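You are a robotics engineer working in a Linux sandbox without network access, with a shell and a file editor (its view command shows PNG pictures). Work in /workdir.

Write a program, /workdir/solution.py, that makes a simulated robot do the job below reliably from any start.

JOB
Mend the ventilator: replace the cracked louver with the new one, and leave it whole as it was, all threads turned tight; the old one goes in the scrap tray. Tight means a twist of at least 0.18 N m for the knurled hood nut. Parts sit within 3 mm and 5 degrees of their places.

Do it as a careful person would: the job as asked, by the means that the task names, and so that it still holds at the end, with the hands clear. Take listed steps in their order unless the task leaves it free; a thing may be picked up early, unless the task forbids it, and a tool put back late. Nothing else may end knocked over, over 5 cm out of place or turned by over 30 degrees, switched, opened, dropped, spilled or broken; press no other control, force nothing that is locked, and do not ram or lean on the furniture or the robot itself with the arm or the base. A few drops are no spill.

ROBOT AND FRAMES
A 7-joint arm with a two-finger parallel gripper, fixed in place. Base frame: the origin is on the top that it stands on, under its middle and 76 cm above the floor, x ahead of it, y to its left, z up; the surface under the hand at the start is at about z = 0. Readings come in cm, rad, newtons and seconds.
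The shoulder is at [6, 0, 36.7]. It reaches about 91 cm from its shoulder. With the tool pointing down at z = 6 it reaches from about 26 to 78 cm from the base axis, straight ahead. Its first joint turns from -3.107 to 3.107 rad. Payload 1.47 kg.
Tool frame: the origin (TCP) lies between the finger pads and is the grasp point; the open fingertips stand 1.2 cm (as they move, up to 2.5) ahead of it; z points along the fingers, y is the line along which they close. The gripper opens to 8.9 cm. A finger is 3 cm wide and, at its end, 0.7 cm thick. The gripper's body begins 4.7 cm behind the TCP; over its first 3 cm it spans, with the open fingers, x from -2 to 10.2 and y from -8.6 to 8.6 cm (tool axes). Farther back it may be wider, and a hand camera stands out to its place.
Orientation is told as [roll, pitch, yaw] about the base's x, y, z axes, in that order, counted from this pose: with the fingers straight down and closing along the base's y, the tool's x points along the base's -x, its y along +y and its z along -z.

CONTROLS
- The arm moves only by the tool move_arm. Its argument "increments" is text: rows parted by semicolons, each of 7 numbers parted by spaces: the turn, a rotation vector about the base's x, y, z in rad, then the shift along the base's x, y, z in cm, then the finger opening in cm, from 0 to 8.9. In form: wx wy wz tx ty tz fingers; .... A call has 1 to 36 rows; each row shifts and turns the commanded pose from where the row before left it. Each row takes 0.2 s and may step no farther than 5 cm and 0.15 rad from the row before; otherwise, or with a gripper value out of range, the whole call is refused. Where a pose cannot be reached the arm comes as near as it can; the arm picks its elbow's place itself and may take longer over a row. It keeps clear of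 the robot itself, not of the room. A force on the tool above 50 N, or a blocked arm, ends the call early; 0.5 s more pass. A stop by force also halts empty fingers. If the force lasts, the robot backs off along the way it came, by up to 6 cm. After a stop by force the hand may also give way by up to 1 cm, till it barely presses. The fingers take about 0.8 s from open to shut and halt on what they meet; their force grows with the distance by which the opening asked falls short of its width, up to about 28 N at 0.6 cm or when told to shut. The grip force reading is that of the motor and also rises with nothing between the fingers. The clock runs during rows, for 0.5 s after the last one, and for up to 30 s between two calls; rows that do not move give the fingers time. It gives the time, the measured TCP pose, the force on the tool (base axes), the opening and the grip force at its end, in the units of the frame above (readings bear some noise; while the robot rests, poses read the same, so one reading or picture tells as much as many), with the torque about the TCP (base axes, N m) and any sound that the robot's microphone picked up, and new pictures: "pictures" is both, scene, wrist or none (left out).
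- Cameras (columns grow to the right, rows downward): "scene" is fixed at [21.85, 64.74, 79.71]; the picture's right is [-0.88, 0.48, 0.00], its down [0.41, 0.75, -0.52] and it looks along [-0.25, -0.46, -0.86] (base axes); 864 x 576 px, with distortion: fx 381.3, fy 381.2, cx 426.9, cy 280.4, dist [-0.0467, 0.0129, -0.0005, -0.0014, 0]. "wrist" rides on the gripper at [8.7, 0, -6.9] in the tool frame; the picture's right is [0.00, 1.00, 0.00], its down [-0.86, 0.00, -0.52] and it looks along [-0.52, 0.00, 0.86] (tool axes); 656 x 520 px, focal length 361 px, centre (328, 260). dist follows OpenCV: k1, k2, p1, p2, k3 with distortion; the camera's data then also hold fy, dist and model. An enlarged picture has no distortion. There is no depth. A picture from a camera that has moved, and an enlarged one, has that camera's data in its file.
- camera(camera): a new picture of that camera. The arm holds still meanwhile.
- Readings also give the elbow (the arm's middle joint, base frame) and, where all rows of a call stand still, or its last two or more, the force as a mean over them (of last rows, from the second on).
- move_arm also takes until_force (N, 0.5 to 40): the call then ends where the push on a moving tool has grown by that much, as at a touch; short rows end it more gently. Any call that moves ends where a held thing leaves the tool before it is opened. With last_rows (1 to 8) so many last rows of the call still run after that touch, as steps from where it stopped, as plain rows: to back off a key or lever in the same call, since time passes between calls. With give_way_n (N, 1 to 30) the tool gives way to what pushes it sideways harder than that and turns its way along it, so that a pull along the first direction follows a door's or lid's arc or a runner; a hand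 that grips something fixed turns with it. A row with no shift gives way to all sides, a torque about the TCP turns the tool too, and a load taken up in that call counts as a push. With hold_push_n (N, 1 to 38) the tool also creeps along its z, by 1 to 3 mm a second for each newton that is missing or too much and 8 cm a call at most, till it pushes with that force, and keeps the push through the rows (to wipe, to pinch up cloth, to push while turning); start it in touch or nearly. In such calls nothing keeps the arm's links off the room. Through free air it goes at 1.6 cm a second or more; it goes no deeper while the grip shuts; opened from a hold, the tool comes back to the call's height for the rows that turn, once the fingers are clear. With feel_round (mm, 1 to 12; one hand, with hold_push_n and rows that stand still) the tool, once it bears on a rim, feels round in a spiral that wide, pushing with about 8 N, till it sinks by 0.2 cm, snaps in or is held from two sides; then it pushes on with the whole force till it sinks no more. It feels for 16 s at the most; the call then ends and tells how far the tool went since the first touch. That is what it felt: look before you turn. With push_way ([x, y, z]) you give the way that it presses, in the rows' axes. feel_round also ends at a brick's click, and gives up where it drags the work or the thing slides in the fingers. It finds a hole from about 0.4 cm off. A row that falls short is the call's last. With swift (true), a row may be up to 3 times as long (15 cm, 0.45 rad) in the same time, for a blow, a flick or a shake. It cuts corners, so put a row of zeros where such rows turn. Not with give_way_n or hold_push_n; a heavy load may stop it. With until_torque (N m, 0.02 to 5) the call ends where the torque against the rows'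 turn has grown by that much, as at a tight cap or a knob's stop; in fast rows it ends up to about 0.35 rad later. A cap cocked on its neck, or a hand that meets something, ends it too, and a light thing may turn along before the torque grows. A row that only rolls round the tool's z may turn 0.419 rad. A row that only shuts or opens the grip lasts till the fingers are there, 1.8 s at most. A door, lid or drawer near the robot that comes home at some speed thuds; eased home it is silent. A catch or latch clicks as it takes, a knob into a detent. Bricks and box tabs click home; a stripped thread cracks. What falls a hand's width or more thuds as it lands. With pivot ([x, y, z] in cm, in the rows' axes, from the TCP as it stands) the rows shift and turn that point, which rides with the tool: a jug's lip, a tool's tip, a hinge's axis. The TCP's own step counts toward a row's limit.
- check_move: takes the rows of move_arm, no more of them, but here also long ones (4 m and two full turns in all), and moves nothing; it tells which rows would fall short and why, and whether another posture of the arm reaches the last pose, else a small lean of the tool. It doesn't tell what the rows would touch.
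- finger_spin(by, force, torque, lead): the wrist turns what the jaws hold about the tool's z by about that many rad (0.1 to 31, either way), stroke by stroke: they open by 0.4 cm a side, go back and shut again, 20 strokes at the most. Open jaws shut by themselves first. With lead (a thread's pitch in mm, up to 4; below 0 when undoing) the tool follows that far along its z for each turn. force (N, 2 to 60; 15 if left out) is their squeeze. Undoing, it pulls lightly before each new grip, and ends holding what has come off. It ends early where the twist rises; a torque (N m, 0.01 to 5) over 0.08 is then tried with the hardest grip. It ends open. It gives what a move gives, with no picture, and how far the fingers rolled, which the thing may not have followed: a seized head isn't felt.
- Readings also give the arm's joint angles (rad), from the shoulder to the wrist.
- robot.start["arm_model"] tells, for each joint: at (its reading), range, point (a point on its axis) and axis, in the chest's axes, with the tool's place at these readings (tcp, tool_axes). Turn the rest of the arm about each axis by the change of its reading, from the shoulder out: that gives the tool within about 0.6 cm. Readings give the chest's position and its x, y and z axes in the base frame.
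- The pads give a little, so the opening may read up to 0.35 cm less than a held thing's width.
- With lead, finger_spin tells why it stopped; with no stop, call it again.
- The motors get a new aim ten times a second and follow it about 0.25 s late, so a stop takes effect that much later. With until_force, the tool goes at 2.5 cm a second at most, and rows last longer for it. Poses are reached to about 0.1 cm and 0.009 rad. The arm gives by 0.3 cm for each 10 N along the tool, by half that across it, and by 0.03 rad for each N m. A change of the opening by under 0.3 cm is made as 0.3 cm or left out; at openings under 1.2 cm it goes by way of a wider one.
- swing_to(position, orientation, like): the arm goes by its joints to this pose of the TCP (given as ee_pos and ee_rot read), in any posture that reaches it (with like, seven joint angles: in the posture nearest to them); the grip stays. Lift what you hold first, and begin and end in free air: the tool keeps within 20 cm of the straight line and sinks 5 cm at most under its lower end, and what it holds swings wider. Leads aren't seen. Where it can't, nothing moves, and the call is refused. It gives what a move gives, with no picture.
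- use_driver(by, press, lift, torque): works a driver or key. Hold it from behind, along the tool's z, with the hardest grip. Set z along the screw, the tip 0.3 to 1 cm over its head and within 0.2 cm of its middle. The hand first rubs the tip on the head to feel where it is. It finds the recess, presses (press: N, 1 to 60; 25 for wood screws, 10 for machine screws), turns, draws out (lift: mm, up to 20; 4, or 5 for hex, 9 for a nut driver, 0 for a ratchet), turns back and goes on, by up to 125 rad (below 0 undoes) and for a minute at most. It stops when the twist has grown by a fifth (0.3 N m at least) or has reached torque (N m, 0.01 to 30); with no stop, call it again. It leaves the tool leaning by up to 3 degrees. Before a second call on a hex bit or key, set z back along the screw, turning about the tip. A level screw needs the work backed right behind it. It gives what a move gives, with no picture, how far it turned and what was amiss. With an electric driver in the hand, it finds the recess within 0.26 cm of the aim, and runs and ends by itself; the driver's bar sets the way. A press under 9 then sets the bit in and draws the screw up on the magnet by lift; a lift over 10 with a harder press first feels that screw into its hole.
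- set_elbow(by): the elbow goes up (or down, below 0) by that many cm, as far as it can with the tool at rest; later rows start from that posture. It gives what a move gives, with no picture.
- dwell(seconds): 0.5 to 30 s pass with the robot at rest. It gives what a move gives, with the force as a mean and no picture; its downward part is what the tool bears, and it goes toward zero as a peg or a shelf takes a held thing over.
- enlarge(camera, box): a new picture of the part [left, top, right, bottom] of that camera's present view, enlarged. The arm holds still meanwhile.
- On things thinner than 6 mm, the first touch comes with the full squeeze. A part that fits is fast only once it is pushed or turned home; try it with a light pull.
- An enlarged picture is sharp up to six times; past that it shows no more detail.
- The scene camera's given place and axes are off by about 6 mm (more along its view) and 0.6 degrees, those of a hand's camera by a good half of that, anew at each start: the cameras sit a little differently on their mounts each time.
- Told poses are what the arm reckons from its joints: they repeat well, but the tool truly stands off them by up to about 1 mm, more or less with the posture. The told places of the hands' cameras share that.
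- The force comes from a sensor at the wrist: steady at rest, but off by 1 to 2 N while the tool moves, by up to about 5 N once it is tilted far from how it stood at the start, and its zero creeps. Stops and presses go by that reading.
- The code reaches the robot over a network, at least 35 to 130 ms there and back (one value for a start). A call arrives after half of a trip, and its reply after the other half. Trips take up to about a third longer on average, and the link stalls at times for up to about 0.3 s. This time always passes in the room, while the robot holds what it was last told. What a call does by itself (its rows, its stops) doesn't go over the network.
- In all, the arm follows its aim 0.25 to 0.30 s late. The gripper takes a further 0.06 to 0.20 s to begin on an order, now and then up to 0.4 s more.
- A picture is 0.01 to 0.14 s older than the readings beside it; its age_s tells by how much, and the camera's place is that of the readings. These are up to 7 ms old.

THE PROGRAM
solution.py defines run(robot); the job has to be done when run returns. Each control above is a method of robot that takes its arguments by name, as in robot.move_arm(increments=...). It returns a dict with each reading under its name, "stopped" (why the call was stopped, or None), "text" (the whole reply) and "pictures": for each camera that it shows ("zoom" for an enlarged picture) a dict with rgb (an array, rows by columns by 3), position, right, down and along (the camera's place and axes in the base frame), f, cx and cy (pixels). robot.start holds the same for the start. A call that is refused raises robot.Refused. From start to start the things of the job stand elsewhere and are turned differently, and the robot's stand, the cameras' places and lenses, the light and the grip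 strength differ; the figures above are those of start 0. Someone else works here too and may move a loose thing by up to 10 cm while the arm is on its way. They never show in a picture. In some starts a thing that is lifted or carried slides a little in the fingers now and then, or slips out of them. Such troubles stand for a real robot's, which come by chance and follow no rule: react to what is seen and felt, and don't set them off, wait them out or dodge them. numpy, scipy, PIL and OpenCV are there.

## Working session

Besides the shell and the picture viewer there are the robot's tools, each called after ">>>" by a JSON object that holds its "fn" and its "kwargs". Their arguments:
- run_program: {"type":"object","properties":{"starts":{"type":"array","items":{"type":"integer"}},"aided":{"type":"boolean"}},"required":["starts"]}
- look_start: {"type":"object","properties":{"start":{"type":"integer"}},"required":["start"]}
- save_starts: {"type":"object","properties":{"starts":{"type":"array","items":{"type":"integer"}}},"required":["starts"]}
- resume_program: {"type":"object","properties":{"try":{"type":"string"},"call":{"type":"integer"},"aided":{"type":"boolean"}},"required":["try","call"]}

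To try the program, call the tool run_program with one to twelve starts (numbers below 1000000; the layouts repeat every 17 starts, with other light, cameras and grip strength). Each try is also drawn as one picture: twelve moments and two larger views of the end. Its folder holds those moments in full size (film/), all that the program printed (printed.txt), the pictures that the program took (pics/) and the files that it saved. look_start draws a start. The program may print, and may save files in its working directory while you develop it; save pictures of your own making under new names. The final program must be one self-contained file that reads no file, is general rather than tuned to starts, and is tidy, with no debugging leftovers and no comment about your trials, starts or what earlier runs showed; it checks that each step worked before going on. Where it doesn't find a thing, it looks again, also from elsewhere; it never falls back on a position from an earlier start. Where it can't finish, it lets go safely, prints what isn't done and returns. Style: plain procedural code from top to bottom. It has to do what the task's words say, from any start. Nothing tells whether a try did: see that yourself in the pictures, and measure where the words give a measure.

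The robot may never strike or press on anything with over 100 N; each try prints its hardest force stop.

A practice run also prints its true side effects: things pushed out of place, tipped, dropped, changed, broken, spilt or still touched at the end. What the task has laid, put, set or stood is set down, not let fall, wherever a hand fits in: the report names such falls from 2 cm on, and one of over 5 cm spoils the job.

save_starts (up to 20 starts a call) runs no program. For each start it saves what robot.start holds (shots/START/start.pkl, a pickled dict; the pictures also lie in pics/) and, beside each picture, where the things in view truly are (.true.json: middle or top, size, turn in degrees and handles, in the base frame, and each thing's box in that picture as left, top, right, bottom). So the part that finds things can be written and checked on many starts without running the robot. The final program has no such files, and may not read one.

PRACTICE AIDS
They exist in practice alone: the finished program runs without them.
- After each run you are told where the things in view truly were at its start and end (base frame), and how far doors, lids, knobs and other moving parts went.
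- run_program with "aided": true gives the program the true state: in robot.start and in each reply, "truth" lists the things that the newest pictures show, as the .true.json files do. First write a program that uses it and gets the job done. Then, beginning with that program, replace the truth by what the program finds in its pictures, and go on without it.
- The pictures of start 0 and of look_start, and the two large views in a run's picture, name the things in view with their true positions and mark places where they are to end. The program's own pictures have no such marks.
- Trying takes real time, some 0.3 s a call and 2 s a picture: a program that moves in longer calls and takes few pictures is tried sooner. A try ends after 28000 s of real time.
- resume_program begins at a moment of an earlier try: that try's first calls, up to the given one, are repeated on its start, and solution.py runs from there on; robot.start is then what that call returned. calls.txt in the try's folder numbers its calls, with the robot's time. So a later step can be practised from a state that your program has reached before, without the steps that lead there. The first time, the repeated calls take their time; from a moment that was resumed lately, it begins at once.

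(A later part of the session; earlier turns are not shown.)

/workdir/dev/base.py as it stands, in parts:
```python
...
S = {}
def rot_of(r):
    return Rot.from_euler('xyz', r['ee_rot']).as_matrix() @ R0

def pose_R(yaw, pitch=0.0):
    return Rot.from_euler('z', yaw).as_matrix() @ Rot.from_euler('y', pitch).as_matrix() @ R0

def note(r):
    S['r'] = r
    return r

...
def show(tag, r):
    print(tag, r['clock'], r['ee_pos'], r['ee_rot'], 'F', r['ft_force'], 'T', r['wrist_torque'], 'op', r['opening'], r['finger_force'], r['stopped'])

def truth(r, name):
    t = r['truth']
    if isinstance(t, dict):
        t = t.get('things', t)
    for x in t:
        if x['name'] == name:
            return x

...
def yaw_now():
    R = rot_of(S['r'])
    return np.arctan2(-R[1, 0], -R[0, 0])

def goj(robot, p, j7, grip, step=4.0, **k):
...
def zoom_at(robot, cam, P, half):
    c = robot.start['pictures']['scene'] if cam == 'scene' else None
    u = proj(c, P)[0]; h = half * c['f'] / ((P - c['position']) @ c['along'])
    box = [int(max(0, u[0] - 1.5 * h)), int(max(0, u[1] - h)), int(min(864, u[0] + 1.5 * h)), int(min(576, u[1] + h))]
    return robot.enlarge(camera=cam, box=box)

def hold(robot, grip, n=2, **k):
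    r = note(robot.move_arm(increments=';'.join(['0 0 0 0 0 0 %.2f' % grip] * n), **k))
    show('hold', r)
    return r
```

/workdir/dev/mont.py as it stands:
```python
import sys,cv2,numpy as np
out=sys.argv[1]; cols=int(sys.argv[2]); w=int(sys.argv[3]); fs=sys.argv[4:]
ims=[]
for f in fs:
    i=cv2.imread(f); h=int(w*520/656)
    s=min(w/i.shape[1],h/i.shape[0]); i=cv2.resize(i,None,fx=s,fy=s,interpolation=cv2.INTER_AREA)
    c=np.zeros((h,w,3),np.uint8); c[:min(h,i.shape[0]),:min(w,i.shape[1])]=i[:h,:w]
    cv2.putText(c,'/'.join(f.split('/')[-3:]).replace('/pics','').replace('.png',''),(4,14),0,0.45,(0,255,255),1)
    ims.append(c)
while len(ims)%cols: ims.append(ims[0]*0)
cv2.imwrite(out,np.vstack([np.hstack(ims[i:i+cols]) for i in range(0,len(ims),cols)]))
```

>>> {"fn": "run_program", "kwargs": {"starts": [16], "aided": true}}

```text
start 16: the program ran to its end; ended at 168 s after 20 calls; force stops 0; side effects: none; picture: runs/003_start16/film.png
truly, at the start (base frame, cm): cover pole middle [51.1, 29.5, 9.9], turned -118.0 degrees; louver middle [35.3, 24.2, 1.7], turned -139.0 degrees; rain hood middle [51.1, 29.5, 16.9], turned -118.0 degrees; knurled hood nut middle [51.1, 29.5, 19.7], turned -118.0 degrees; cracked louver middle [51.1, 29.5, 14.2], turned -118.0 degrees; scrap tray top [58.3, 45.6, 0.4], turned -135.0 degrees; cover pole leaflet middle [31.8, -9.3, 13.3], turned -147.0 degrees; grey canvas swatch middle [68.0, -0.6, 1.5], turned 135.0 degrees
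truly, at the end (base frame, cm): cover pole middle [50.9, 29.2, 9.9], turned 171.0 degrees; louver middle [35.3, 24.2, 1.7], turned -139.0 degrees; rain hood middle [50.9, 29.2, 16.9], turned 171.0 degrees; knurled hood nut middle [50.9, 29.2, 19.7], turned 155.0 degrees; cracked louver middle [50.9, 29.2, 14.2], turned 171.0 degrees; scrap tray top [58.3, 45.6, 0.4], turned -135.0 degrees; scrap tray middle [58.3, 45.6, 1.4], turned -135.0 degrees; blue canvas swatch middle [74.0, 5.4, 1.5], turned 135.0 degrees; swatch rest middle [77.1, 8.5, 0.7], turned 135.0 degrees; teal canvas swatch middle [80.0, 11.4, 1.5], turned 135.0 degrees; grey canvas swatch middle [68.0, -0.6, 1.5], turned 135.0 degrees; yellow canvas swatch middle [86.1, 17.4, 1.5], turned 135.0 degrees; cover pole leaflet middle [31.8, -9.3, 13.3], turned -147.0 degrees
01, 45.04, 9.97] [0.0, 0.002, -0.639] F [0.1, 0.2, -0.3] T [-0.03, 0.01, 0.0] op 8.88 0.1 None
    [1.705, 0.792, -0.792, 1.897, 0.789, 0.798, -2.03] [6.6, 23.69, 54.69]
goj 18.6 [36.07, 45.05, 10.11] [-0.006, -0.003, 0.932] F [0.2, 0.8, 0.2] T [-0.1, 0.01, -0.01] op 8.88 0.1 None
    [0.948, 0.581, 0.038, 1.95, -0.044, 0.609, -3.06] [17.8, 16.71, 58.29]
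goj 22.5 [36.0, 45.02, 30.01] [0.007, 0.0, -1.168] F [0.0, 0.2, 0.0] T [-0.04, 0.01, -0.01] op 8.88 0.1 None
    [1.178, 0.258, -0.215, 1.801, 0.058, 1.082, -1.03] [11.8, 11.09, 63.69]
goj 24.5 [51.2, 29.46, 30.01] [-0.005, 0.002, -1.555] F [-0.2, 0.1, -0.1] T [-0.02, -0.03, 0.0] op 8.88 0.0 None
    [0.904, 0.272, -0.365, 1.796, 0.112, 1.096, -1.086] [15.32, 8.72, 63.58]
goj 25.9 [51.1, 29.52, 21.32] [0.005, -0.002, -1.564] F [0.4, 0.0, -0.1] T [0.01, 0.05, -0.01] op 5.0 0.1 None
    [0.93, 0.38, -0.382, 1.918, 0.176, 0.873, -1.119] [16.82, 11.22, 62.09]
hold 28.2 [51.05, 29.5, 21.25] [0.003, -0.002, -1.564] F [-0.1, 0.1, -0.2] T [-0.07, -0.13, 0.01] op 3.4 28.1 None
clock: 76.6
ee_pos: [50.98, 29.32, 21.24]
ee_rot: [0.002, 0.0, 2.744]
ft_force: [-0.1, 0.1, -0.3]
mean force: [-0.07, 0.21, -0.38]
wrist_torque: [-0.02, -0.01, 0.0]
opening: 5.0
finger_force: 0.0
joint angles: [0.993, 0.391, -0.454, 1.922, 0.216, 0.88, 0.827]
elbow: [16.4, 11.69, 62.02]
chest position: [0.01, 0.0, 36.7]
chest axes: [[1.0, 0.0, 0.0], [0.0, 1.0, 0.0], [0.0, 0.0, 1.0]]
fingers rolled: 4.747
strokes: 6
stopped: it turns too hard, or the strokes slip, at about 0.64 N m
clock: 121.4
ee_pos: [50.83, 29.31, 21.18]
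ee_rot: [0.001, -0.004, -3.102]
ft_force: [0.0, 0.4, -0.3]
mean force: [-0.08, 0.43, -0.38]
wrist_torque: [-0.06, 0.02, 0.01]
opening: 4.88
finger_force: 0.0
joint angles: [0.805, 0.363, -0.246, 1.929, 0.113, 0.867, 0.461]
elbow: [17.37, 10.02, 62.3]
chest position: [0.01, 0.0, 36.7]
chest axes: [[1.0, 0.0, 0.0], [0.0, 1.0, 0.0], [0.0, 0.0, 1.0]]
fingers rolled: 2.304
strokes: 6
stopped: it turns too hard, or the strokes slip, at about 0.63 N m
clock: 167.6
ee_pos: [50.74, 29.24, 21.19]
ee_rot: [0.004, -0.007, 2.964]
ft_force: [0.1, 0.0, -0.4]
mean force: [0.16, 0.06, -0.44]
wrist_torque: [0.0, 0.03, 0.01]
opening: 4.88
finger_force: 0.1
joint angles: [0.813, 0.361, -0.255, 1.929, 0.119, 0.873, 0.675]
elbow: [17.39, 10.1, 62.28]
chest position: [0.01, 0.0, 36.7]
chest axes: [[1.0, 0.0, 0.0], [0.0, 1.0, 0.0], [0.0, 0.0, 1.0]]
fingers rolled: 2.845
strokes: 6
stopped: it turns too hard, or the strokes slip, at about 0.66 N m
```

```bash
cd /workdir/runs/003_start16; head -c 2200 printed.txt; ls pics | grep png | tr '\n' ' '; cd pics; python3 ../../../dev/mont.py /tmp/a.jpg 3 656 $(ls *zoom.png | head -5) $(ls *wrist.png | tail -1)
```

```text
goj 4.1 [44.97, 41.99, 36.0] [0.0, 0.002, -0.82] F [0.1, 0.2, 0.1] T [-0.03, 0.02, 0.0] op 8.88 0.1 None
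    [1.625, 0.567, -1.093, 1.489, 0.508, 1.393, -1.813] [9.7, 18.0, 60.1]
goj 5.7 [36.06, 45.0, 36.0] [-0.003, -0.004, -0.655] F [0.2, 0.1, 0.0] T [-0.01, 0.04, 0.0] op 8.88 0.1 None
    [1.908, 0.433, -1.131, 1.649, 0.4, 1.321, -1.777] [5.7, 15.1, 62.39]
goj 8.7 [35.91, 45.1, 9.99] [0.005, 0.0, -0.665] F [0.0, 0.1, -0.2] T [-0.01, -0.01, 0.0] op 8.88 0.0 None
    [1.714, 0.792, -0.798, 1.902, 0.794, 0.792, -2.005] [6.4, 23.7, 54.7]
goj 11.9 [36.01, 45.01, 10.05] [-0.002, 0.003, -2.21] F [0.0, 0.1, 0.1] T [-0.01, 0.0, 0.0] op 8.88 0.0 None
    [1.854, 0.937, -0.998, 1.878, 1.007, 0.932, -0.572] [3.19, 25.49, 51.81]
goj 15.2 [36.01, 45.04, 9.97] [0.0, 0.002, -0.639] F [0.1, 0.2, -0.3] T [-0.03, 0.01, 0.0] op 8.88 0.1 None
    [1.705, 0.792, -0.792, 1.897, 0.789, 0.798, -2.03] [6.6, 23.69, 54.69]
goj 18.6 [36.07, 45.05, 10.11] [-0.006, -0.003, 0.932] F [0.2, 0.8, 0.2] T [-0.1, 0.01, -0.01] op 8.88 0.1 None
    [0.948, 0.581, 0.038, 1.95, -0.044, 0.609, -3.06] [17.8, 16.71, 58.29]
goj 22.5 [36.0, 45.02, 30.01] [0.007, 0.0, -1.168] F [0.0, 0.2, 0.0] T [-0.04, 0.01, -0.01] op 8.88 0.1 None
    [1.178, 0.258, -0.215, 1.801, 0.058, 1.082, -1.03] [11.8, 11.09, 63.69]
goj 24.5 [51.2, 29.46, 30.01] [-0.005, 0.002, -1.555] F [-0.2, 0.1, -0.1] T [-0.02, -0.03, 0.0] op 8.88 0.0 None
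    [0.904, 0.272, -0.365, 1.796, 0.112, 1.096, -1.086] [15.32, 8.72, 63.58]
goj 25.9 [51.1, 29.52, 21.32] [0.005, -0.002, -1.564] F [0.4, 0.0, -0.1] T [0.01, 0.05, -0.01] op 5.0 0.1 None
    [0.93, 0.38, -0.382, 1.918, 0.176, 0.873, -1.119] [16.82, 11.22, 62.09]
hold 28.2 [51.05, 29.5, 21.25] [0.003, -0.002, -1.564] F [-0.1, 0.1, -0.2] T [-0.07, -0.13, 0.01] op 3.4 28.1 None
clock: 76.6
ee_pos: [50.98, 29.32, 21.24]
ee_rot: [0.002, 0.0, 2.744]
ft_force: [-0.1, 0.1, -0.3]
mean force: [-0.07, 0.21, -0.38]
wrist_torque: [-0.02, -0.01, 0.0]
opening: 5.0
finger_force: 0.0
joint angles: [0.993, 0.391, -0.454, 1.922, 0.216, 0.88, 0.827]
elbow: [16.4, 11.69, 62.02]
chest position: [0.01, 0.0, 36.7]
chest axes: [[1.0, 0.0, 0.0], [0.0, 1.0, 0.0], [0.0, 0.0, 1.0]]
fingers rolled: 4.747
strokes: 6
stoppe000_scene.png 000_wrist.png 007_zoom.png 009_zoom.png 012_zoom.png 016_scene.png 016_wrist.png 017_wrist.png 018_zoom.png 021_zoom.png 024_zoom.png 027_zoom.png 
```

View /tmp/a.jpg

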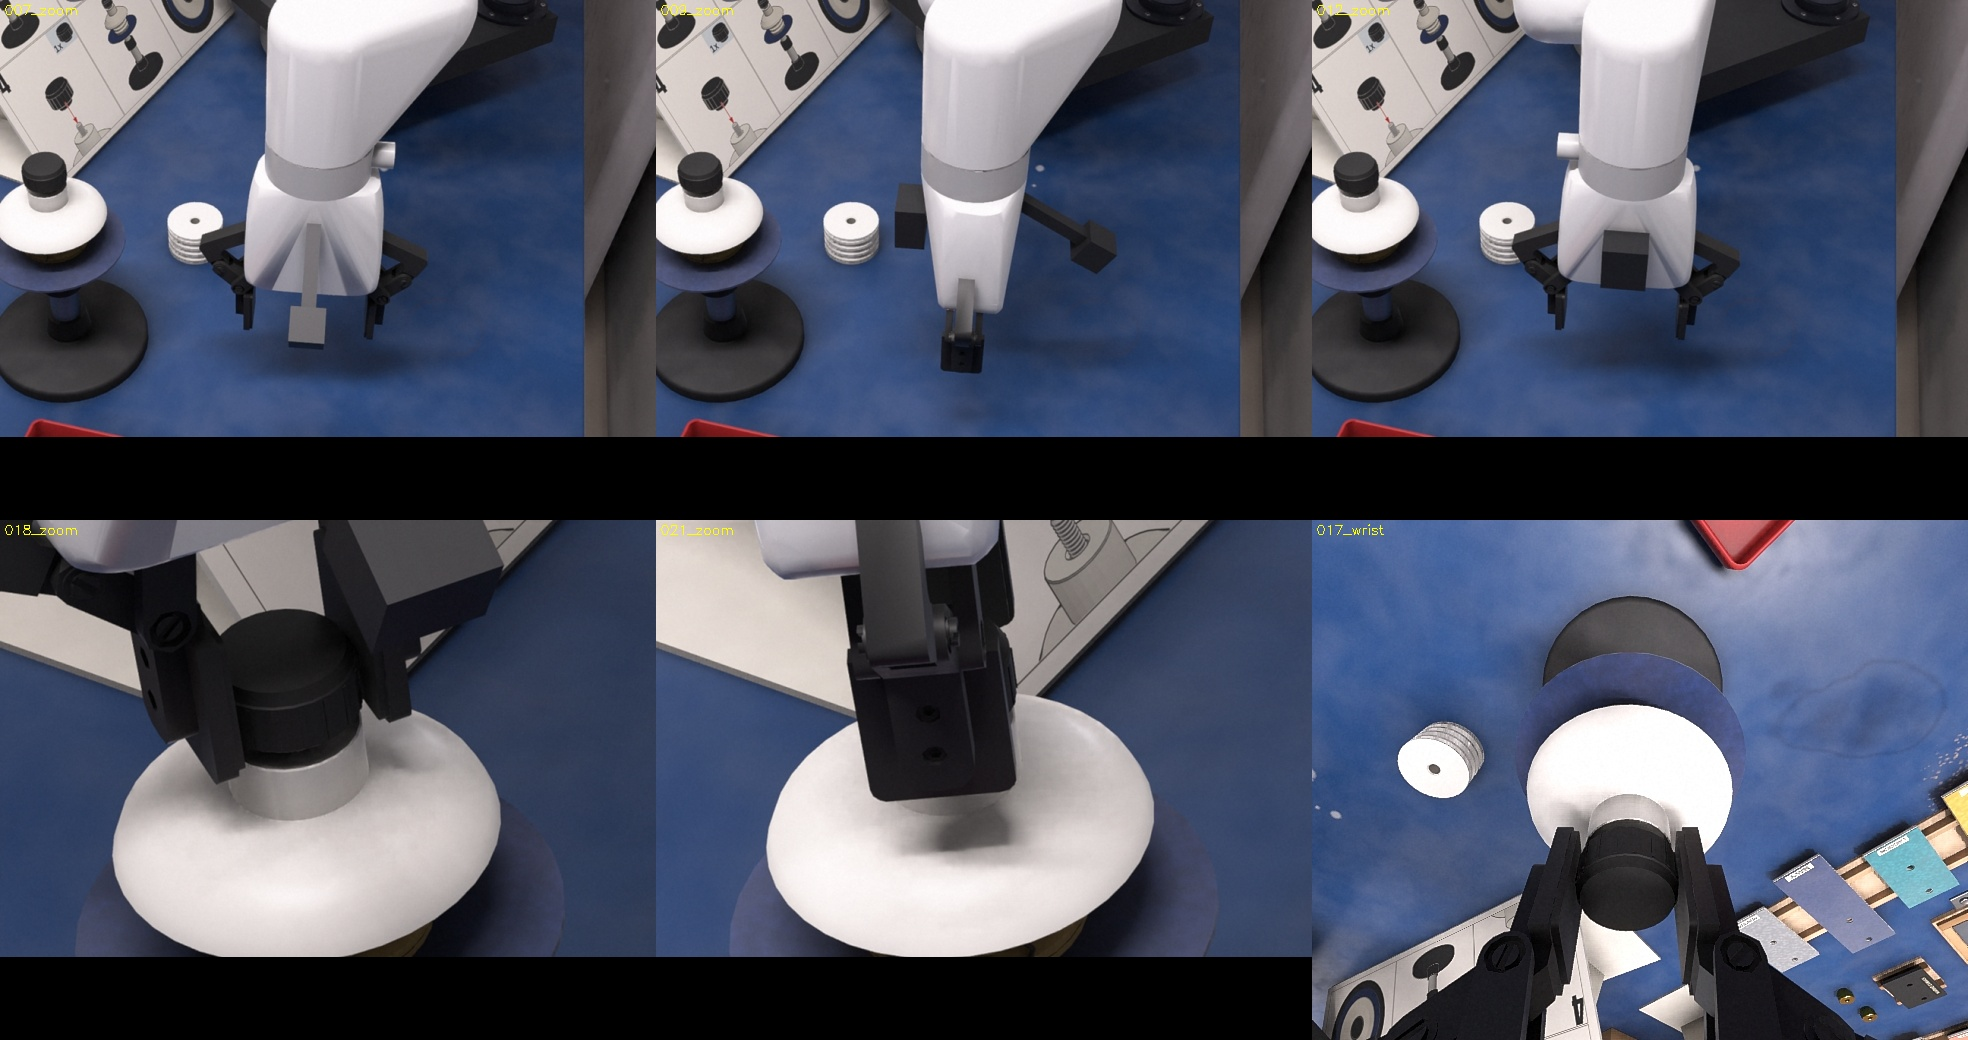

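```bash
cd /workdir; cat >> dev/base.py <<'EOF'

def brief(r):
    print('   |', ' | '.join(l for l in r['text'].split('\n') if not l.startswith(('chest', 'elbow', 'joint'))))

def rel(robot, d, grip, n=1, extra=0, **k):
    d = np.array(d, float) / n
    r = note(robot.move_arm(increments=';'.join(['0 0 0 %.4f %.4f %.4f %.2f' % (*d, grip)] * n + ['0 0 0 0 0 0 %.2f' % grip] * extra), **k))
    show('rel', r)
    return r

def fine(robot, p, grip, **k):
    r = S['r']
    w = Rot.from_matrix(pose_R(yaw_now()) @ rot_of(r).T).as_rotvec()
    d = np.array(p) - r['ee_pos']
    r = note(robot.move_arm(increments='%.5f %.5f 0 %.4f %.4f %.4f %.2f;0 0 0 0 0 0 %.2f' % (w[0], w[1], *d, grip, grip), **k))
    show('fine', r)
    return r
EOF
cat dev/base.py > solution.py; cat >> solution.py <<'EOF'

def run(robot):
    r = note(robot.start)
    c = np.array(truth(r, 'cover pole')['centre']); c[2] = 0
    goj(robot, c + [0, 0, 34], -1.0, 8.9)
    goj(robot, c + [0, 0, 21.3], -1.0, 5.0)
    fine(robot, c + [0, 0, 21.3], 5.0)
    for i in range(6):
        r = note(robot.finger_spin(by=-6.3, lead=-1.25, force=20))
        brief(r)
        r = note(dict(r, **robot.camera(camera='scene')))
        print([t for t in r['truth'] if 'nut' in t['name'] or t['name'] == 'cover pole'])
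        zoom_at(robot, 'scene', c + [0, 0, 19], 5)
        if r['opening'] < 3.6: break
EOF
```

```text
(no output)
```

>>> {"fn": "run_program", "kwargs": {"starts": [16], "aided": true}}

```text
start 16: the program ran to its end; ended at 234 s after 21 calls; force stops 0; side effects: wj hood nut is still touched; picture: runs/004_start16/film.png
truly, at the start (base frame, cm): cover pole middle [51.1, 29.5, 9.9], turned -118.0 degrees; louver middle [35.3, 24.2, 1.7], turned -139.0 degrees; rain hood middle [51.1, 29.5, 16.9], turned -118.0 degrees; knurled hood nut middle [51.1, 29.5, 19.7], turned -118.0 degrees; cracked louver middle [51.1, 29.5, 14.2], turned -118.0 degrees; scrap tray top [58.3, 45.6, 0.4], turned -135.0 degrees; cover pole leaflet middle [31.8, -9.3, 13.3], turned -147.0 degrees; grey canvas swatch middle [68.0, -0.6, 1.5], turned 135.0 degrees
truly, at the end (base frame, cm): cover pole middle [51.1, 29.5, 9.9], turned -118.0 degrees; louver middle [35.3, 24.2, 1.7], turned -139.0 degrees; rain hood middle [51.1, 29.4, 16.9], turned -118.0 degrees; knurled hood nut middle [51.0, 29.4, 20.9], turned -101.0 degrees; cracked louver middle [51.1, 29.4, 14.2], turned -118.0 degrees; scrap tray top [58.3, 45.6, 0.4], turned -135.0 degrees; scrap tray middle [58.3, 45.6, 1.4], turned -135.0 degrees; blue canvas swatch middle [74.0, 5.4, 1.5], turned 135.0 degrees; teal canvas swatch middle [80.0, 11.4, 1.5], turned 135.0 degrees; swatch rest middle [77.1, 8.5, 0.7], turned 135.0 degrees; grey canvas swatch middle [68.0, -0.6, 1.5], turned 135.0 degrees; yellow canvas swatch middle [86.1, 17.4, 1.5], turned 135.0 degrees
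, 0.0] | opening: 5.04 | finger_force: 0.1 | fingers rolled: -6.301 | strokes: 4
[{'name': 'cover pole', 'centre': [51.1, 29.5, 9.9], 'size': [14.0, 14.0, 19.7], 'yaw': -118.0, 'tilt': 0, 'foot_top_z': [0.0, 19.7]}, {'name': 'knurled hood nut', 'centre': [51.1, 29.5, 19.9], 'size': [3.4, 3.4, 2.4], 'yaw': -115.0, 'tilt': 0, 'foot_top_z': [18.7, 21.1]}]
   | clock: 119.3 | ee_pos: [51.01, 29.51, 21.66] | ee_rot: [0.021, -0.014, -1.517] | ft_force: [-0.1, 0.3, -0.1] | mean force: [-0.13, 0.33, -0.1] | wrist_torque: [-0.04, 0.0, 0.01] | opening: 5.08 | finger_force: 0.0 | fingers rolled: -6.301 | strokes: 4
[{'name': 'cover pole', 'centre': [51.1, 29.5, 9.9], 'size': [14.0, 14.0, 19.7], 'yaw': -118.0, 'tilt': 0, 'foot_top_z': [0.0, 19.7]}, {'name': 'knurled hood nut', 'centre': [51.1, 29.5, 20.0], 'size': [3.4, 3.4, 2.4], 'yaw': -113.0, 'tilt': 0, 'foot_top_z': [18.9, 21.2]}]
   | clock: 157.5 | ee_pos: [50.99, 29.43, 21.75] | ee_rot: [0.033, -0.011, -1.494] | ft_force: [0.0, 0.2, -0.2] | mean force: [0.18, 0.22, -0.18] | wrist_torque: [-0.03, 0.01, 0.01] | opening: 5.08 | finger_force: 0.1 | fingers rolled: -6.301 | strokes: 4
[{'name': 'cover pole', 'centre': [51.1, 29.5, 9.9], 'size': [14.0, 14.0, 19.7], 'yaw': -118.0, 'tilt': 0, 'foot_top_z': [0.0, 19.7]}, {'name': 'knurled hood nut', 'centre': [51.1, 29.5, 20.2], 'size': [3.4, 3.4, 2.4], 'yaw': -111.0, 'tilt': 0, 'foot_top_z': [19.0, 21.3]}]
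   | clock: 196.8 | ee_pos: [51.0, 29.45, 21.88] | ee_rot: [0.03, -0.008, -1.485] | ft_force: [0.2, 0.1, -0.4] | mean force: [0.22, 0.19, -0.35] | wrist_torque: [-0.01, 0.02, 0.01] | opening: 5.04 | finger_force: 0.1 | fingers rolled: -6.301 | strokes: 4
[{'name': 'cover pole', 'centre': [51.1, 29.5, 9.9], 'size': [14.0, 14.0, 19.7], 'yaw': -118.0, 'tilt': 0, 'foot_top_z': [0.0, 19.7]}, {'name': 'knurled hood nut', 'centre': [51.1, 29.5, 20.3], 'size': [3.4, 3.4, 2.4], 'yaw': -106.0, 'tilt': 0, 'foot_top_z': [19.1, 21.5]}]
   | clock: 233.9 | ee_pos: [50.98, 29.44, 22.56] | ee_rot: [0.035, -0.012, -1.466] | ft_force: [0.1, 0.1, -0.7] | wrist_torque: [-0.01, 0.01, 0.01] | opening: 3.32 | finger_force: 28.0 | fingers rolled: -6.301 | strokes: 4 | stopped: it has come off its thread and is still held
[{'name': 'cover pole', 'centre': [51.1, 29.5, 9.9], 'size': [14.0, 14.0, 19.7], 'yaw': -118.0, 'tilt': 0, 'foot_top_z': [0.0, 19.7]}, {'name': 'knurled hood nut', 'centre': [51.0, 29.4, 20.9], 'size': [3.4, 3.4, 2.4], 'yaw': -101.0, 'tilt': 1, 'foot_top_z': [19.7, 22.1]}]
```

```bash
cd /workdir/runs/004_start16; grep -v "^\[{" printed.txt | cut -c1-260 | head -9; tail -4 calls.txt; cd /workdir; cat dev/base.py > solution.py; cat >> solution.py <<'EOF'

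def down(robot, dz, grip, f=4):
    r = rel(robot, [0, 0, -dz], grip, n=int(np.ceil(dz / 0.25)), until_force=f)
    return r

def pics(robot, P=None):
    robot.camera(camera='wrist')
    robot.enlarge(camera='wrist', box=[198, 230, 458, 436])
    if P is not None:
        zoom_at(robot, 'scene', np.array(P), 6)

def run(robot):
    r = note(robot.start)
    c = np.array([51.1, 29.5, 0]); L = np.array([35.3, 24.2, 0]); T = np.array([58.3, 45.6, 0])
    N = np.array([34., 48, 0]); H = np.array([44., 46, 0]) + [0, 6, 0]
    Z = np.array([0, 0, 1.])
    import pickle
    robot.start['pictures']['scene'] = pickle.load(open('/workdir/shots/16/start.pkl', 'rb'))['pictures']['scene'] if False else robot.camera(camera='scene')['pictures']['scene']
    rel(robot, [0, 0, 6], 0, n=4)
    goj(robot, c + 30 * Z, -1.0, 0); pics(robot, c + 21 * Z)
    goj(robot, N + 30 * Z, -1.0, 0); goj(robot, N + 4 * Z, -1.0, 0)
    down(robot, 3, 0); hold(robot, 6, 4); rel(robot, [0, 0, 8], 6, n=3); pics(robot, N)
    goj(robot, N + 28 * Z, -1.0, 6); goj(robot, c + 28 * Z, -1.0, 6); pics(robot)
    goj(robot, c + 19.6 * Z, -1.0, 6); fine(robot, c + 19.6 * Z, 6); hold(robot, 0, 5); pics(robot, c + 18 * Z)
    rel(robot, [0, 0, 8], 0, n=8); pics(robot, c + 21 * Z)
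    goj(robot, H + 28 * Z, -1.0, 0); goj(robot, H + 6 * Z, -1.0, 0)
    down(robot, 3, 0); hold(robot, 6, 4); rel(robot, [0, 0, 8], 6, n=3); pics(robot, H)
    goj(robot, H + 28 * Z, -1.0, 8.9); goj(robot, c + 28 * Z, -1.0, 8.9); pics(robot)
    goj(robot, c + 16 * Z, -1.0, 8); fine(robot, c + 16 * Z, 8); hold(robot, 0, 5); pics(robot, c + 16 * Z)
    rel(robot, [0, 0, 12], 0, n=12); pics(robot, c + 21 * Z)
    goj(robot, T + 28 * Z, -1.0, 0); goj(robot, T + 6 * Z, -1.0, 0)
    down(robot, 4, 0); hold(robot, 6.6, 4); rel(robot, [0, 0, 8], 6.6, n=3); pics(robot, T)
    goj(robot, T + 30 * Z, -1.0, 8.9); goj(robot, c + 30 * Z, -1.0, 8.9); pics(robot)
    goj(robot, c + 21 * Z, -1.0, 8.9); pics(robot); goj(robot, c + 30 * Z, -1.0, 8.9)
    goj(robot, L + 33 * Z, 2.6, 8.9); goj(robot, L + 12 * Z, 2.6, 8.9); pics(robot)
    goj(robot, L + 3.5 * Z, 2.6, 8.); fine(robot, L + 3.5 * Z, 8); hold(robot, 0, 5); pics(robot, L)
    goj(robot, L + 33 * Z, 2.6, 0); goj(robot, c + 30 * Z, -1.0, 0); pics(robot, c + 21 * Z)
    goj(robot, c + 24 * Z, -1.0, 0); fine(robot, c + 24 * Z, 0); pics(robot, c + 21 * Z)
    down(robot, 8.9, 0); pics(robot, c + 18 * Z)
    print(S['r']['truth'])
EOF
```

```text
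goj 3.4 [51.07, 29.48, 34.01] [0.003, -0.002, -1.56] F [-0.2, 0.3, 0.1] T [-0.04, -0.03, 0.0] op 8.88 0.1 None
    [1.559, 0.466, -1.187, 1.71, 0.449, 1.272, -1.307] [11.1, 14.9, 62.0]
goj 5.1 [51.16, 29.52, 21.26] [-0.003, 0.003, -1.56] F [0.0, 0.1, 0.1] T [-0.02, 0.0, 0.0] op 5.0 0.1 None
    [1.452, 0.613, -1.014, 1.88, 0.621, 1.005, -1.417] [12.7, 18.5, 59.09]
fine 6.1 [51.04, 29.48, 21.4] [-0.003, 0.003, -1.56] F [0.0, 0.1, 0.1] T [-0.02, 0.0, 0.0] op 5.0 0.1 None
   | clock: 49.9 | ee_pos: [51.06, 29.36, 21.37] | ee_rot: [0.0, -0.007, -1.552] | ft_force: [-0.2, 0.2, -0.1] | mean force: [-0.23, 0.13, -0.11] | wrist_torque: [-0.03, -0.03, 0.0] | opening: 5.04 | finger_force: 0.0 | fingers rolled: -6.301 | strokes: 5
   | clock: 84.8 | ee_pos: [51.03, 29.48, 21.49] | ee_rot: [0.009, -0.012, -1.533] | ft_force: [-0.1, 0.1, -0.3] | mean force: [-0.11, 0.15, -0.28] | wrist_torque: [-0.01, -0.01, 0.0] | opening: 5.04 | finger_force: 0.1 | fingers rolled: -6.301 | strokes: 4
   | clock: 119.3 | ee_pos: [51.01, 29.51, 21.66] | ee_rot: [0.021, -0.014, -1.517] | ft_force: [-0.1, 0.3, -0.1] | mean force: [-0.13, 0.33, -0.1] | wrist_torque: [-0.04, 0.0, 0.01] | opening: 5.08 | finger_force: 0.0 | fingers rolled: -6.301 | strokes: 4
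   | clock: 157.5 | ee_pos: [50.99, 29.43, 21.75] | ee_rot: [0.033, -0.011, -1.494] | ft_force: [0.0, 0.2, -0.2] | mean force: [0.18, 0.22, -0.18] | wrist_torque: [-0.03, 0.01, 0.01] | opening: 5.08 | finger_force: 0.1 | fingers rolled: -6.301 | strokes: 4
18 196.9 s enlarge
19 233.9 s finger_spin
20 233.9 s camera
21 234.0 s enlarge
```

>>> {"fn": "resume_program", "kwargs": {"try": "004_start16", "call": 19, "aided": true}}

```text
start 16: the program ran to its end; ended at 326 s after 90 calls; force stops 0; side effects: wj pole is still touched; picture: runs/005_start16/film.png
truly, at the start (base frame, cm): cover pole middle [51.1, 29.5, 9.9], turned -118.0 degrees; louver middle [35.3, 24.2, 1.7], turned -139.0 degrees; rain hood middle [51.1, 29.5, 16.9], turned -118.0 degrees; knurled hood nut middle [51.1, 29.5, 19.7], turned -118.0 degrees; cracked louver middle [51.1, 29.5, 14.2], turned -118.0 degrees; scrap tray top [58.3, 45.6, 0.4], turned -135.0 degrees; cover pole leaflet middle [31.8, -9.3, 13.3], turned -147.0 degrees; grey canvas swatch middle [68.0, -0.6, 1.5], turned 135.0 degrees
truly, at the end (base frame, cm): cover pole middle [51.1, 29.5, 9.9], turned -118.0 degrees; louver middle [41.4, 26.4, 1.7], turned -24.0 degrees; rain hood middle [44.1, 51.9, 1.6], turned -97.0 degrees; knurled hood nut middle [34.0, 48.0, 1.2], turned -78.0 degrees; cracked louver middle [58.3, 45.6, 2.1], turned -110.0 degrees; scrap tray top [58.3, 45.6, 0.4], turned -135.0 degrees; scrap tray middle [58.3, 45.6, 1.4], turned -135.0 degrees; blue canvas swatch middle [74.0, 5.4, 1.5], turned 135.0 degrees; teal canvas swatch middle [80.0, 11.4, 1.5], turned 135.0 degrees; swatch rest middle [77.1, 8.5, 0.7], turned 135.0 degrees; grey canvas swatch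 middle [68.0, -0.6, 1.5], turned 135.0 degrees; yellow canvas swatch middle [86.1, 17.4, 1.5], turned 135.0 degrees
 T [-0.03, 0.02, 0.01] op 5.4 28.0 None
    [0.38, -0.318, 0.283, 2.344, 0.098, 1.103, 2.517] [1.39, -0.3, 66.09]
goj 318.4 [42.96, 26.92, 31.48] [0.002, -0.002, 2.93] F [0.4, 0.1, -0.4] T [-0.02, 0.05, 0.0] op 1.6 2.1 stopped in row 14: the held thing left the tool; the commanded pose is now the measured one
    [0.461, -0.026, 0.166, 2.105, 0.005, 1.063, 0.836] [9.6, 2.7, 66.1]
goj 322.0 [51.19, 29.5, 24.0] [-0.004, 0.004, -1.56] F [0.1, 0.1, -0.2] T [-0.02, 0.01, 0.01] op 0.0 17.4 None
    [0.339, 0.332, 0.262, 1.885, -0.099, 0.939, -0.935] [19.12, 6.11, 62.7]
fine 323.0 [51.07, 29.54, 24.01] [0.005, -0.002, -1.56] F [0.2, 0.2, -0.4] T [-0.02, 0.04, 0.01] op 0.0 17.6 None
rel 325.7 [51.08, 29.54, 22.16] [0.004, -0.002, -1.562] F [-0.1, 0.0, 0.4] T [-0.03, 0.03, 0.0] op 0.0 17.5 stopped in row 10: the force on the tool changed by as much as was asked; the commanded pose now lies on the row's line, as far along as the tool got
[{'name': 'cover pole', 'centre': [51.1, 29.5, 9.9], 'size': [14.0, 14.0, 19.7], 'yaw': -118.0, 'tilt': 0, 'foot_top_z': [0.0, 19.7]}, {'name': 'louver', 'centre': [41.4, 26.4, 1.7], 'size': [5.4, 5.4, 3.4], 'yaw': -24.0, 'tilt': 0, 'foot_top_z': [0.0, 3.4]}, {'name': 'rain hood', 'centre': [44.1, 51.9, 1.6], 'size': [9.0, 9.0, 3.2], 'yaw': -97.0, 'tilt': 0, 'foot_top_z': [0.0, 3.2]}, {'name': 'knurled hood nut', 'centre': [34.0, 48.0, 1.2], 'size': [3.4, 3.4, 2.4], 'yaw': -78.0, 'tilt': 0, 'foot_top_z': [0.0, 2.4]}, {'name': 'cracked louver', 'centre': [58.3, 45.6, 2.1], 'size': [5.4, 5.4, 3.4], 'yaw': -110.0, 'tilt': 0, 'foot_top_z': [0.4, 3.8]}, {'name': 'scrap tray', 'top': [58.3, 45.6, 0.4], 'size': [10.8, 8.8], 'yaw': -135.0},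 {'name': 'scrap tray', 'centre': [58.3, 45.6, 1.4], 'size': [12.0, 10.0, 2.8], 'yaw': -135.0, 'tilt': 0, 'foot_top_z': [0.0, 2.8]}, {'name': 'blue canvas swatch', 'centre': [74.0, 5.4, 1.5], 'size': [17.5, 5.5, 0.4], 'yaw': 135.0, 'tilt': 0, 'foot_top_z': [1.3, 1.7]}, {'name': 'teal canvas swatch', 'centre': [80.0, 11.4, 1.5], 'size': [10.9, 5.5, 0.4], 'yaw': 135.0, 'tilt': 0, 'foot_top_z': [1.3, 1.7]}, {'name': 'swatch rest', 'centre': [77.1, 8.5, 0.7], 'size': [8.0, 31.0, 1.3], 'yaw': 135.0, 'tilt': 0, 'foot_top_z': [0.0, 1.3]}, {'name': 'grey canvas swatch', 'centre': [68.0, -0.6, 1.5], 'size': [12.0, 5.5, 0.4], 'yaw': 135.0, 'tilt': 0, 'foot_top_z': [1.3, 1.7]}, {'name': 'yellow canvas swatch', 'centre': [86.1, 17.4, 1.5], 'size': [14.2, 5.5, 0.4], 'yaw': 135.0, 'tilt': 0, 'foot_top_z': [1.3, 1.7]}]
```

```bash
cd /workdir/runs/005_start16; grep -v "^\[{" printed.txt | grep -v "^    \[" | cut -c1-170 | grep -v "^goj.*None"; grep -B3 -A1 "left the tool" printed.txt | cut -c1-200; ls pics | grep png | tr '\n' ' '; cd pics; python3 ../../../dev/mont.py /tmp/a.jpg 5 400 $(ls *zoom.png)
```

```text
rel 235.4 [50.99, 29.42, 28.65] [0.035, -0.012, -1.466] F [0.0, 0.2, -0.8] T [-0.03, 0.0, 0.01] op 3.32 28.2 None
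rel 243.2 [33.96, 48.05, 2.51] [0.0, 0.0, -1.091] F [0.3, 0.4, 0.0] T [-0.04, 0.05, 0.01] op 3.28 27.6 stopped in row 8: the force on the tool changed by as much as was a
hold 245.0 [33.96, 48.05, 2.51] [0.0, 0.0, -1.091] F [0.2, 0.3, -0.3] T [-0.05, 0.03, 0.01] op 5.96 0.1 None
rel 246.2 [33.92, 48.09, 10.52] [0.002, 0.0, -1.091] F [0.3, 0.0, -0.5] T [0.0, 0.04, 0.0] op 5.96 0.1 None
fine 253.0 [51.05, 29.48, 19.61] [0.005, 0.0, -1.57] F [0.2, 0.2, -0.4] T [-0.03, 0.04, 0.01] op 5.96 0.2 None
hold 255.2 [51.11, 29.48, 19.64] [0.002, 0.004, -1.567] F [0.3, 0.3, -0.3] T [-0.01, 0.02, 0.01] op 3.2 27.2 None
rel 257.6 [51.02, 29.44, 27.63] [0.002, 0.004, -1.567] F [0.2, 0.0, -0.7] T [-0.01, 0.04, 0.0] op 3.2 27.4 None
rel 265.2 [44.08, 51.98, 4.34] [-0.003, 0.002, -1.202] F [0.4, 0.2, 0.2] T [-0.01, 0.02, 0.01] op 3.2 27.4 stopped in row 10: the force on the tool changed by as much as 
hold 267.9 [43.9, 51.92, 4.21] [-0.003, 0.002, -1.202] F [0.1, 0.3, -0.5] T [-0.05, 0.03, 0.01] op 6.0 0.1 None
rel 269.1 [43.96, 51.86, 12.11] [-0.003, 0.002, -1.202] F [0.0, 0.1, -0.7] T [-0.02, 0.02, 0.01] op 6.0 0.1 None
fine 275.6 [51.08, 29.52, 15.99] [0.002, 0.003, -1.56] F [0.2, 0.1, -0.3] T [-0.02, 0.04, 0.01] op 8.0 0.0 None
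hold 277.7 [51.09, 29.52, 16.0] [0.002, 0.003, -1.56] F [0.2, 0.2, -0.2] T [-0.03, 0.03, 0.01] op 5.4 27.5 None
rel 280.9 [51.08, 29.5, 28.02] [0.002, 0.003, -1.56] F [0.3, 0.3, -0.5] T [-0.04, 0.05, 0.01] op 5.4 27.9 None
rel 288.6 [58.29, 45.67, 3.89] [0.0, 0.009, -1.428] F [0.2, 0.4, -0.1] T [-0.04, 0.0, 0.02] op 5.4 27.9 stopped in row 12: the force on the tool changed by as much as was
hold 291.2 [58.27, 45.58, 3.82] [0.0, 0.009, -1.428] F [0.1, 0.2, -0.4] T [-0.03, 0.03, 0.01] op 6.6 0.1 None
rel 292.6 [58.24, 45.63, 11.87] [0.0, 0.009, -1.428] F [0.3, 0.1, -0.1] T [-0.02, 0.05, 0.01] op 6.6 0.0 None
fine 310.1 [35.31, 24.22, 3.53] [0.002, 0.003, 1.232] F [0.1, 0.2, -0.3] T [-0.03, 0.02, 0.0] op 8.0 0.2 None
hold 312.5 [35.31, 24.21, 3.53] [0.002, 0.003, 1.232] F [0.2, 0.1, -0.1] T [-0.02, 0.04, 0.01] op 5.4 27.9 None
goj 318.4 [42.96, 26.92, 31.48] [0.002, -0.002, 2.93] F [0.4, 0.1, -0.4] T [-0.02, 0.05, 0.0] op 1.6 2.1 stopped in row 14: the held thing left the tool; the commanded po
fine 323.0 [51.07, 29.54, 24.01] [0.005, -0.002, -1.56] F [0.2, 0.2, -0.4] T [-0.02, 0.04, 0.01] op 0.0 17.6 None
rel 325.7 [51.08, 29.54, 22.16] [0.004, -0.002, -1.562] F [-0.1, 0.0, 0.4] T [-0.03, 0.03, 0.0] op 0.0 17.5 stopped in row 10: the force on the tool changed by as much as
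hold 312.5 [35.31, 24.21, 3.53] [0.002, 0.003, 1.232] F [0.2, 0.1, -0.1] T [-0.02, 0.04, 0.01] op 5.4 27.9 None
goj 315.3 [35.28, 24.1, 32.96] [-0.002, -0.002, 1.23] F [0.1, 0.2, -0.6] T [-0.03, 0.02, 0.01] op 5.4 28.0 None
    [0.38, -0.318, 0.283, 2.344, 0.098, 1.103, 2.517] [1.39, -0.3, 66.09]
goj 318.4 [42.96, 26.92, 31.48] [0.002, -0.002, 2.93] F [0.4, 0.1, -0.4] T [-0.02, 0.05, 0.0] op 1.6 2.1 stopped in row 14: the held thing left the tool; the commanded pose is now the measured one
    [0.461, -0.026, 0.166, 2.105, 0.005, 1.063, 0.836] [9.6, 2.7, 66.1]
028_scene.png 031_wrist.png 032_zoom.png 033_zoom.png 039_wrist.png 040_zoom.png 042_zoom.png 045_wrist.png 046_zoom.png 050_wrist.png 051_zoom.png 052_zoom.png 054_wrist.png 055_zoom.png 056_zoom.png 063_wrist.png 064_zoom.png 065_zoom.png 068_wrist.png 069_zoom.png 074_wrist.png 075_zoom.png 076_zoom.png 078_wrist.png 079_zoom.png 080_zoom.png 087_wrist.png 088_zoom.png 089_zoom.png 092_wrist.png 093_zoom.png 095_wrist.png 096_zoom.png 101_wrist.png 102_zoom.png 106_wrist.png 107_zoom.png 108_zoom.png 111_wrist.png 112_zoom.png 113_zoom.png 116_wrist.png 117_zoom.png 118_zoom.png 121_wrist.png 122_zoom.png 123_zoom.png 
```

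View /tmp/a.jpg

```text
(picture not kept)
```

```bash
cd /workdir; cat > dev/aided.py <<'EOF'
import numpy as np
import cv2
from scipy.spatial.transform import Rotation as Rot

DOWN = np.diag([-1.0, 1.0, -1.0])
UP = np.array([0, 0, 1.0])
S = {}

def wrap(a):
    return (a + np.pi) % (2 * np.pi) - np.pi
def az(p):
    return np.arctan2(p[1], p[0] - 6)
def Rz(a):
    return Rot.from_euler('z', a).as_matrix()
def yaw_of(R):
    return np.arctan2(-R[0, 1], R[1, 1])
def show(tag, r):
    print(tag, r['clock'], r['ee_pos'], r['ee_rot'], 'F', r['ft_force'], 'T', r['wrist_torque'], 'op', r['opening'], r['finger_force'], (r['stopped'] or '')[:60], [l for l in r['text'].split('\n') if l.startswith(('sound', 'fingers rolled', 'strokes', 'stopped:', 'heard'))])
def note(r, reset=False):
    S['r'] = r
    p = np.array(r['ee_pos']); R = Rot.from_euler('xyz', r['ee_rot']).as_matrix() @ DOWN
    S['p'], S['R'] = p, R
    if reset or r['stopped']:
        S['cp'], S['cR'] = p, R
    else:
        S['cp'] = S['cp'] + 0.3 * (p - S['cp'])
        S['cR'] = Rot.from_rotvec(0.3 * Rot.from_matrix(R @ S['cR'].T).as_rotvec()).as_matrix() @ S['cR']
    return r
def follow(poses, grip=None, **k):
    if grip is not None: S['g'] = grip
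    for i in range(0, len(poses), 36):
        rows = []
        for p, R in poses[i:i + 36]:
            rows.append('%.5f %.5f %.5f %.4f %.4f %.4f %.2f' % (*Rot.from_matrix(R @ S['cR'].T).as_rotvec(), *(p - S['cp']), S['g']))
            S['cp'], S['cR'] = p, R
        r = note(S['robot'].move_arm(increments=';'.join(rows), **k))
        if r['stopped']: break
    show('mv', r)
    return r
def line(p, R=None, step=3.0, **k):
    R = Rz(yaw_of(S['cR'])) @ DOWN if R is None else R
    d = p - S['cp']; w = Rot.from_matrix(R @ S['cR'].T).as_rotvec()
    n = int(max(1, np.ceil(np.linalg.norm(d) / step), np.ceil(np.linalg.norm(w) / 0.13)))
    return follow([(S['cp'] + d * t, Rot.from_rotvec(w * t).as_matrix() @ S['cR']) for t in np.arange(1, n + 1) / n], **k)
def travel(p, j7, **k):
    p0 = S['cp']; y0 = yaw_of(S['cR'])
    want = wrap(az(p) - az(p0)) - (j7 - S['r']['joint angles'][6])
    dy = want + wrap(np.pi + az(p) - j7 - y0 - want)
    n = int(max(1, np.ceil(np.linalg.norm(p - p0) / 3), np.ceil(abs(dy) / 0.13)))
    return follow([(p0 + (p - p0) * t, Rz(y0 + dy * t) @ DOWN) for t in np.arange(1, n + 1) / n], **k)
def grip(g, n=4, **k):
    return follow([(S['cp'], S['cR'])] * n, grip=g, **k)
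def at(p, z):
    return np.array([p[0], p[1], z])
def truth(name):
    for cam in ['scene', 'wrist']:
        for x in S['robot'].camera(camera=cam)['truth']:
            if x['name'] == name:
                print('   truth', x)
                return x
def where(name):
    t = truth(name)
    return np.array(t.get('centre', t.get('top')))
def lost():
    return S['r']['opening'] < 2.5 or 'left the tool' in (S['r']['stopped'] or '')
class Lost(Exception): pass
def chk(name):
    if lost():
        print('LOST', name, S['r']['ee_pos'], S['r']['clock']); S['robot'].dwell(seconds=2); truth(name); raise Lost()
def spots(c, others):
    best = []
    for a in np.arange(0, 6.28, 0.1):
        p = c + 17 * np.array([np.cos(a), np.sin(a), 0])
        if 33 < np.hypot(p[0] - 6, p[1]) < 66:
            best.append((min(np.hypot(*(p - o)[:2]) for o in others), tuple(p)))
    return np.array(max(best)[1])
def j_away(p, c):
    j = wrap(np.pi + az(p) - np.arctan2(*(c - p)[1::-1]))
    return float(np.clip(j, -2.5, 2.5))
def put(name, p, z, j, op):
    travel(at(p, S['cp'][2]), j); chk(name)
    line(at(p, z + 1.0)); chk(name)
    line(at(p, z - 0.6), step=0.2, until_force=3); chk(name)
    grip(op); line(at(p, 28))
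def take(name, p, z, j, op, top):
    travel(at(p, 28), j, grip=op); line(at(p, z + 4))
    q = where(name)
    if np.hypot(*(q - p)[:2]) > 0.5:
        print('MOVED', name, p, q); line(at(p, 28)); j = j_away(q, S['c']); travel(at(q, 28), j)
    line(at(q, z)); grip(0, 5); line(at(q, top), step=2); chk(name)
def job(robot):
    S['robot'] = robot; S['g'] = 8.9
    note(robot.start, True)
    c = S['c'] = where('cover pole'); T = where('scrap tray')
    travel(at(c, 36), 0)
    L = where('louver')
    tt = truth('scrap tray'); ang = np.radians(tt['yaw'])
    others = [L, T]
    t = truth('cover pole')
    for k in range(4):
        travel(at(c, 34), 2.3 - 1.53 * k, pictures='wrist')
        for x in S['r']['truth']:
            if x['name'] == 'cover pole leaflet' or 'swatch' in x['name']:
                u = np.array([np.cos(np.radians(x['yaw'])), np.sin(np.radians(x['yaw'])), 0]); v = np.array([-u[1], u[0], 0])
                others += [np.array(x['centre']) + a * u * x['size'][0] / 2 + b * v * x['size'][1] / 2 for a in (-1, 0, 1) for b in (-1, 1)]
        robot.enlarge(camera='wrist', box=[198, 50, 458, 256])
    N = spots(c, others); H = spots(c, others + [N]); print('spots', N, H)
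    J = 0.0
    c = S['c'] = where('cover pole')
    travel(at(c, 30), J); line(at(c, 21.3), grip=5.0)
    for i in range(5):
        r = note(robot.finger_spin(by=-12.6, lead=-1.25, force=20), True); show('spin', r)
        if r['opening'] < 3.8: break
        line(at(c, S['p'][2]))
    S['g'] = 0
    line(at(c, 25), step=1); chk('knurled hood nut')
    put('knurled hood nut', N, 2.5, j_away(N, c), 6)
    take('rain hood', c, 19.6, J, 6, 25.5)
    put('rain hood', H, 4.3, j_away(H, c), 6)
    take('cracked louver', c, 16, J, 8, 25)
    T = where('scrap tray')
    put('cracked louver', T, 3.9, j_away(T, c), 6.6)
    for name, p, z, op, seat in [('louver', L, 3.5, 8, 16.0), ('rain hood', H, 4.3, 6, 19.6), ('knurled hood nut', N, 2.7, 6, 22.0)]:
        take(name, p, z, j_away(p, c), op, 19.7 + z + 1.5)
        travel(at(c, 19.7 + z + 1.5), J); chk(name)
        robot.enlarge(camera='wrist', box=[198, 230, 458, 436])
        q = where(name); c = where('cover pole')
        print('in hand', name, q - S['p'])
        e = (q - S['p']) * [1, 1, 0]
        line(at(c, 19.7 + z + 0.5) - e); chk(name)
        line(at(c, seat - 1.2) - e, step=0.3, until_force=5); chk(name)
        truth(name)
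        if name != 'knurled hood nut':
            grip(op); line(at(c, 28))
    for i in range(6):
        r = note(robot.finger_spin(by=12.6, lead=1.25, force=20, torque=0.3), True); show('spin', r)
        truth(name)
        if 'stopped:' in r['text']: break
        S['g'] = 5
        line(at(c, S['p'][2]))
    S['g'] = 6
    line(at(c, 32))
def run(robot):
    try:
        job(robot)
    except Lost:
        pass
EOF
cp dev/aided.py solution.py
```

```text
(no output)
```

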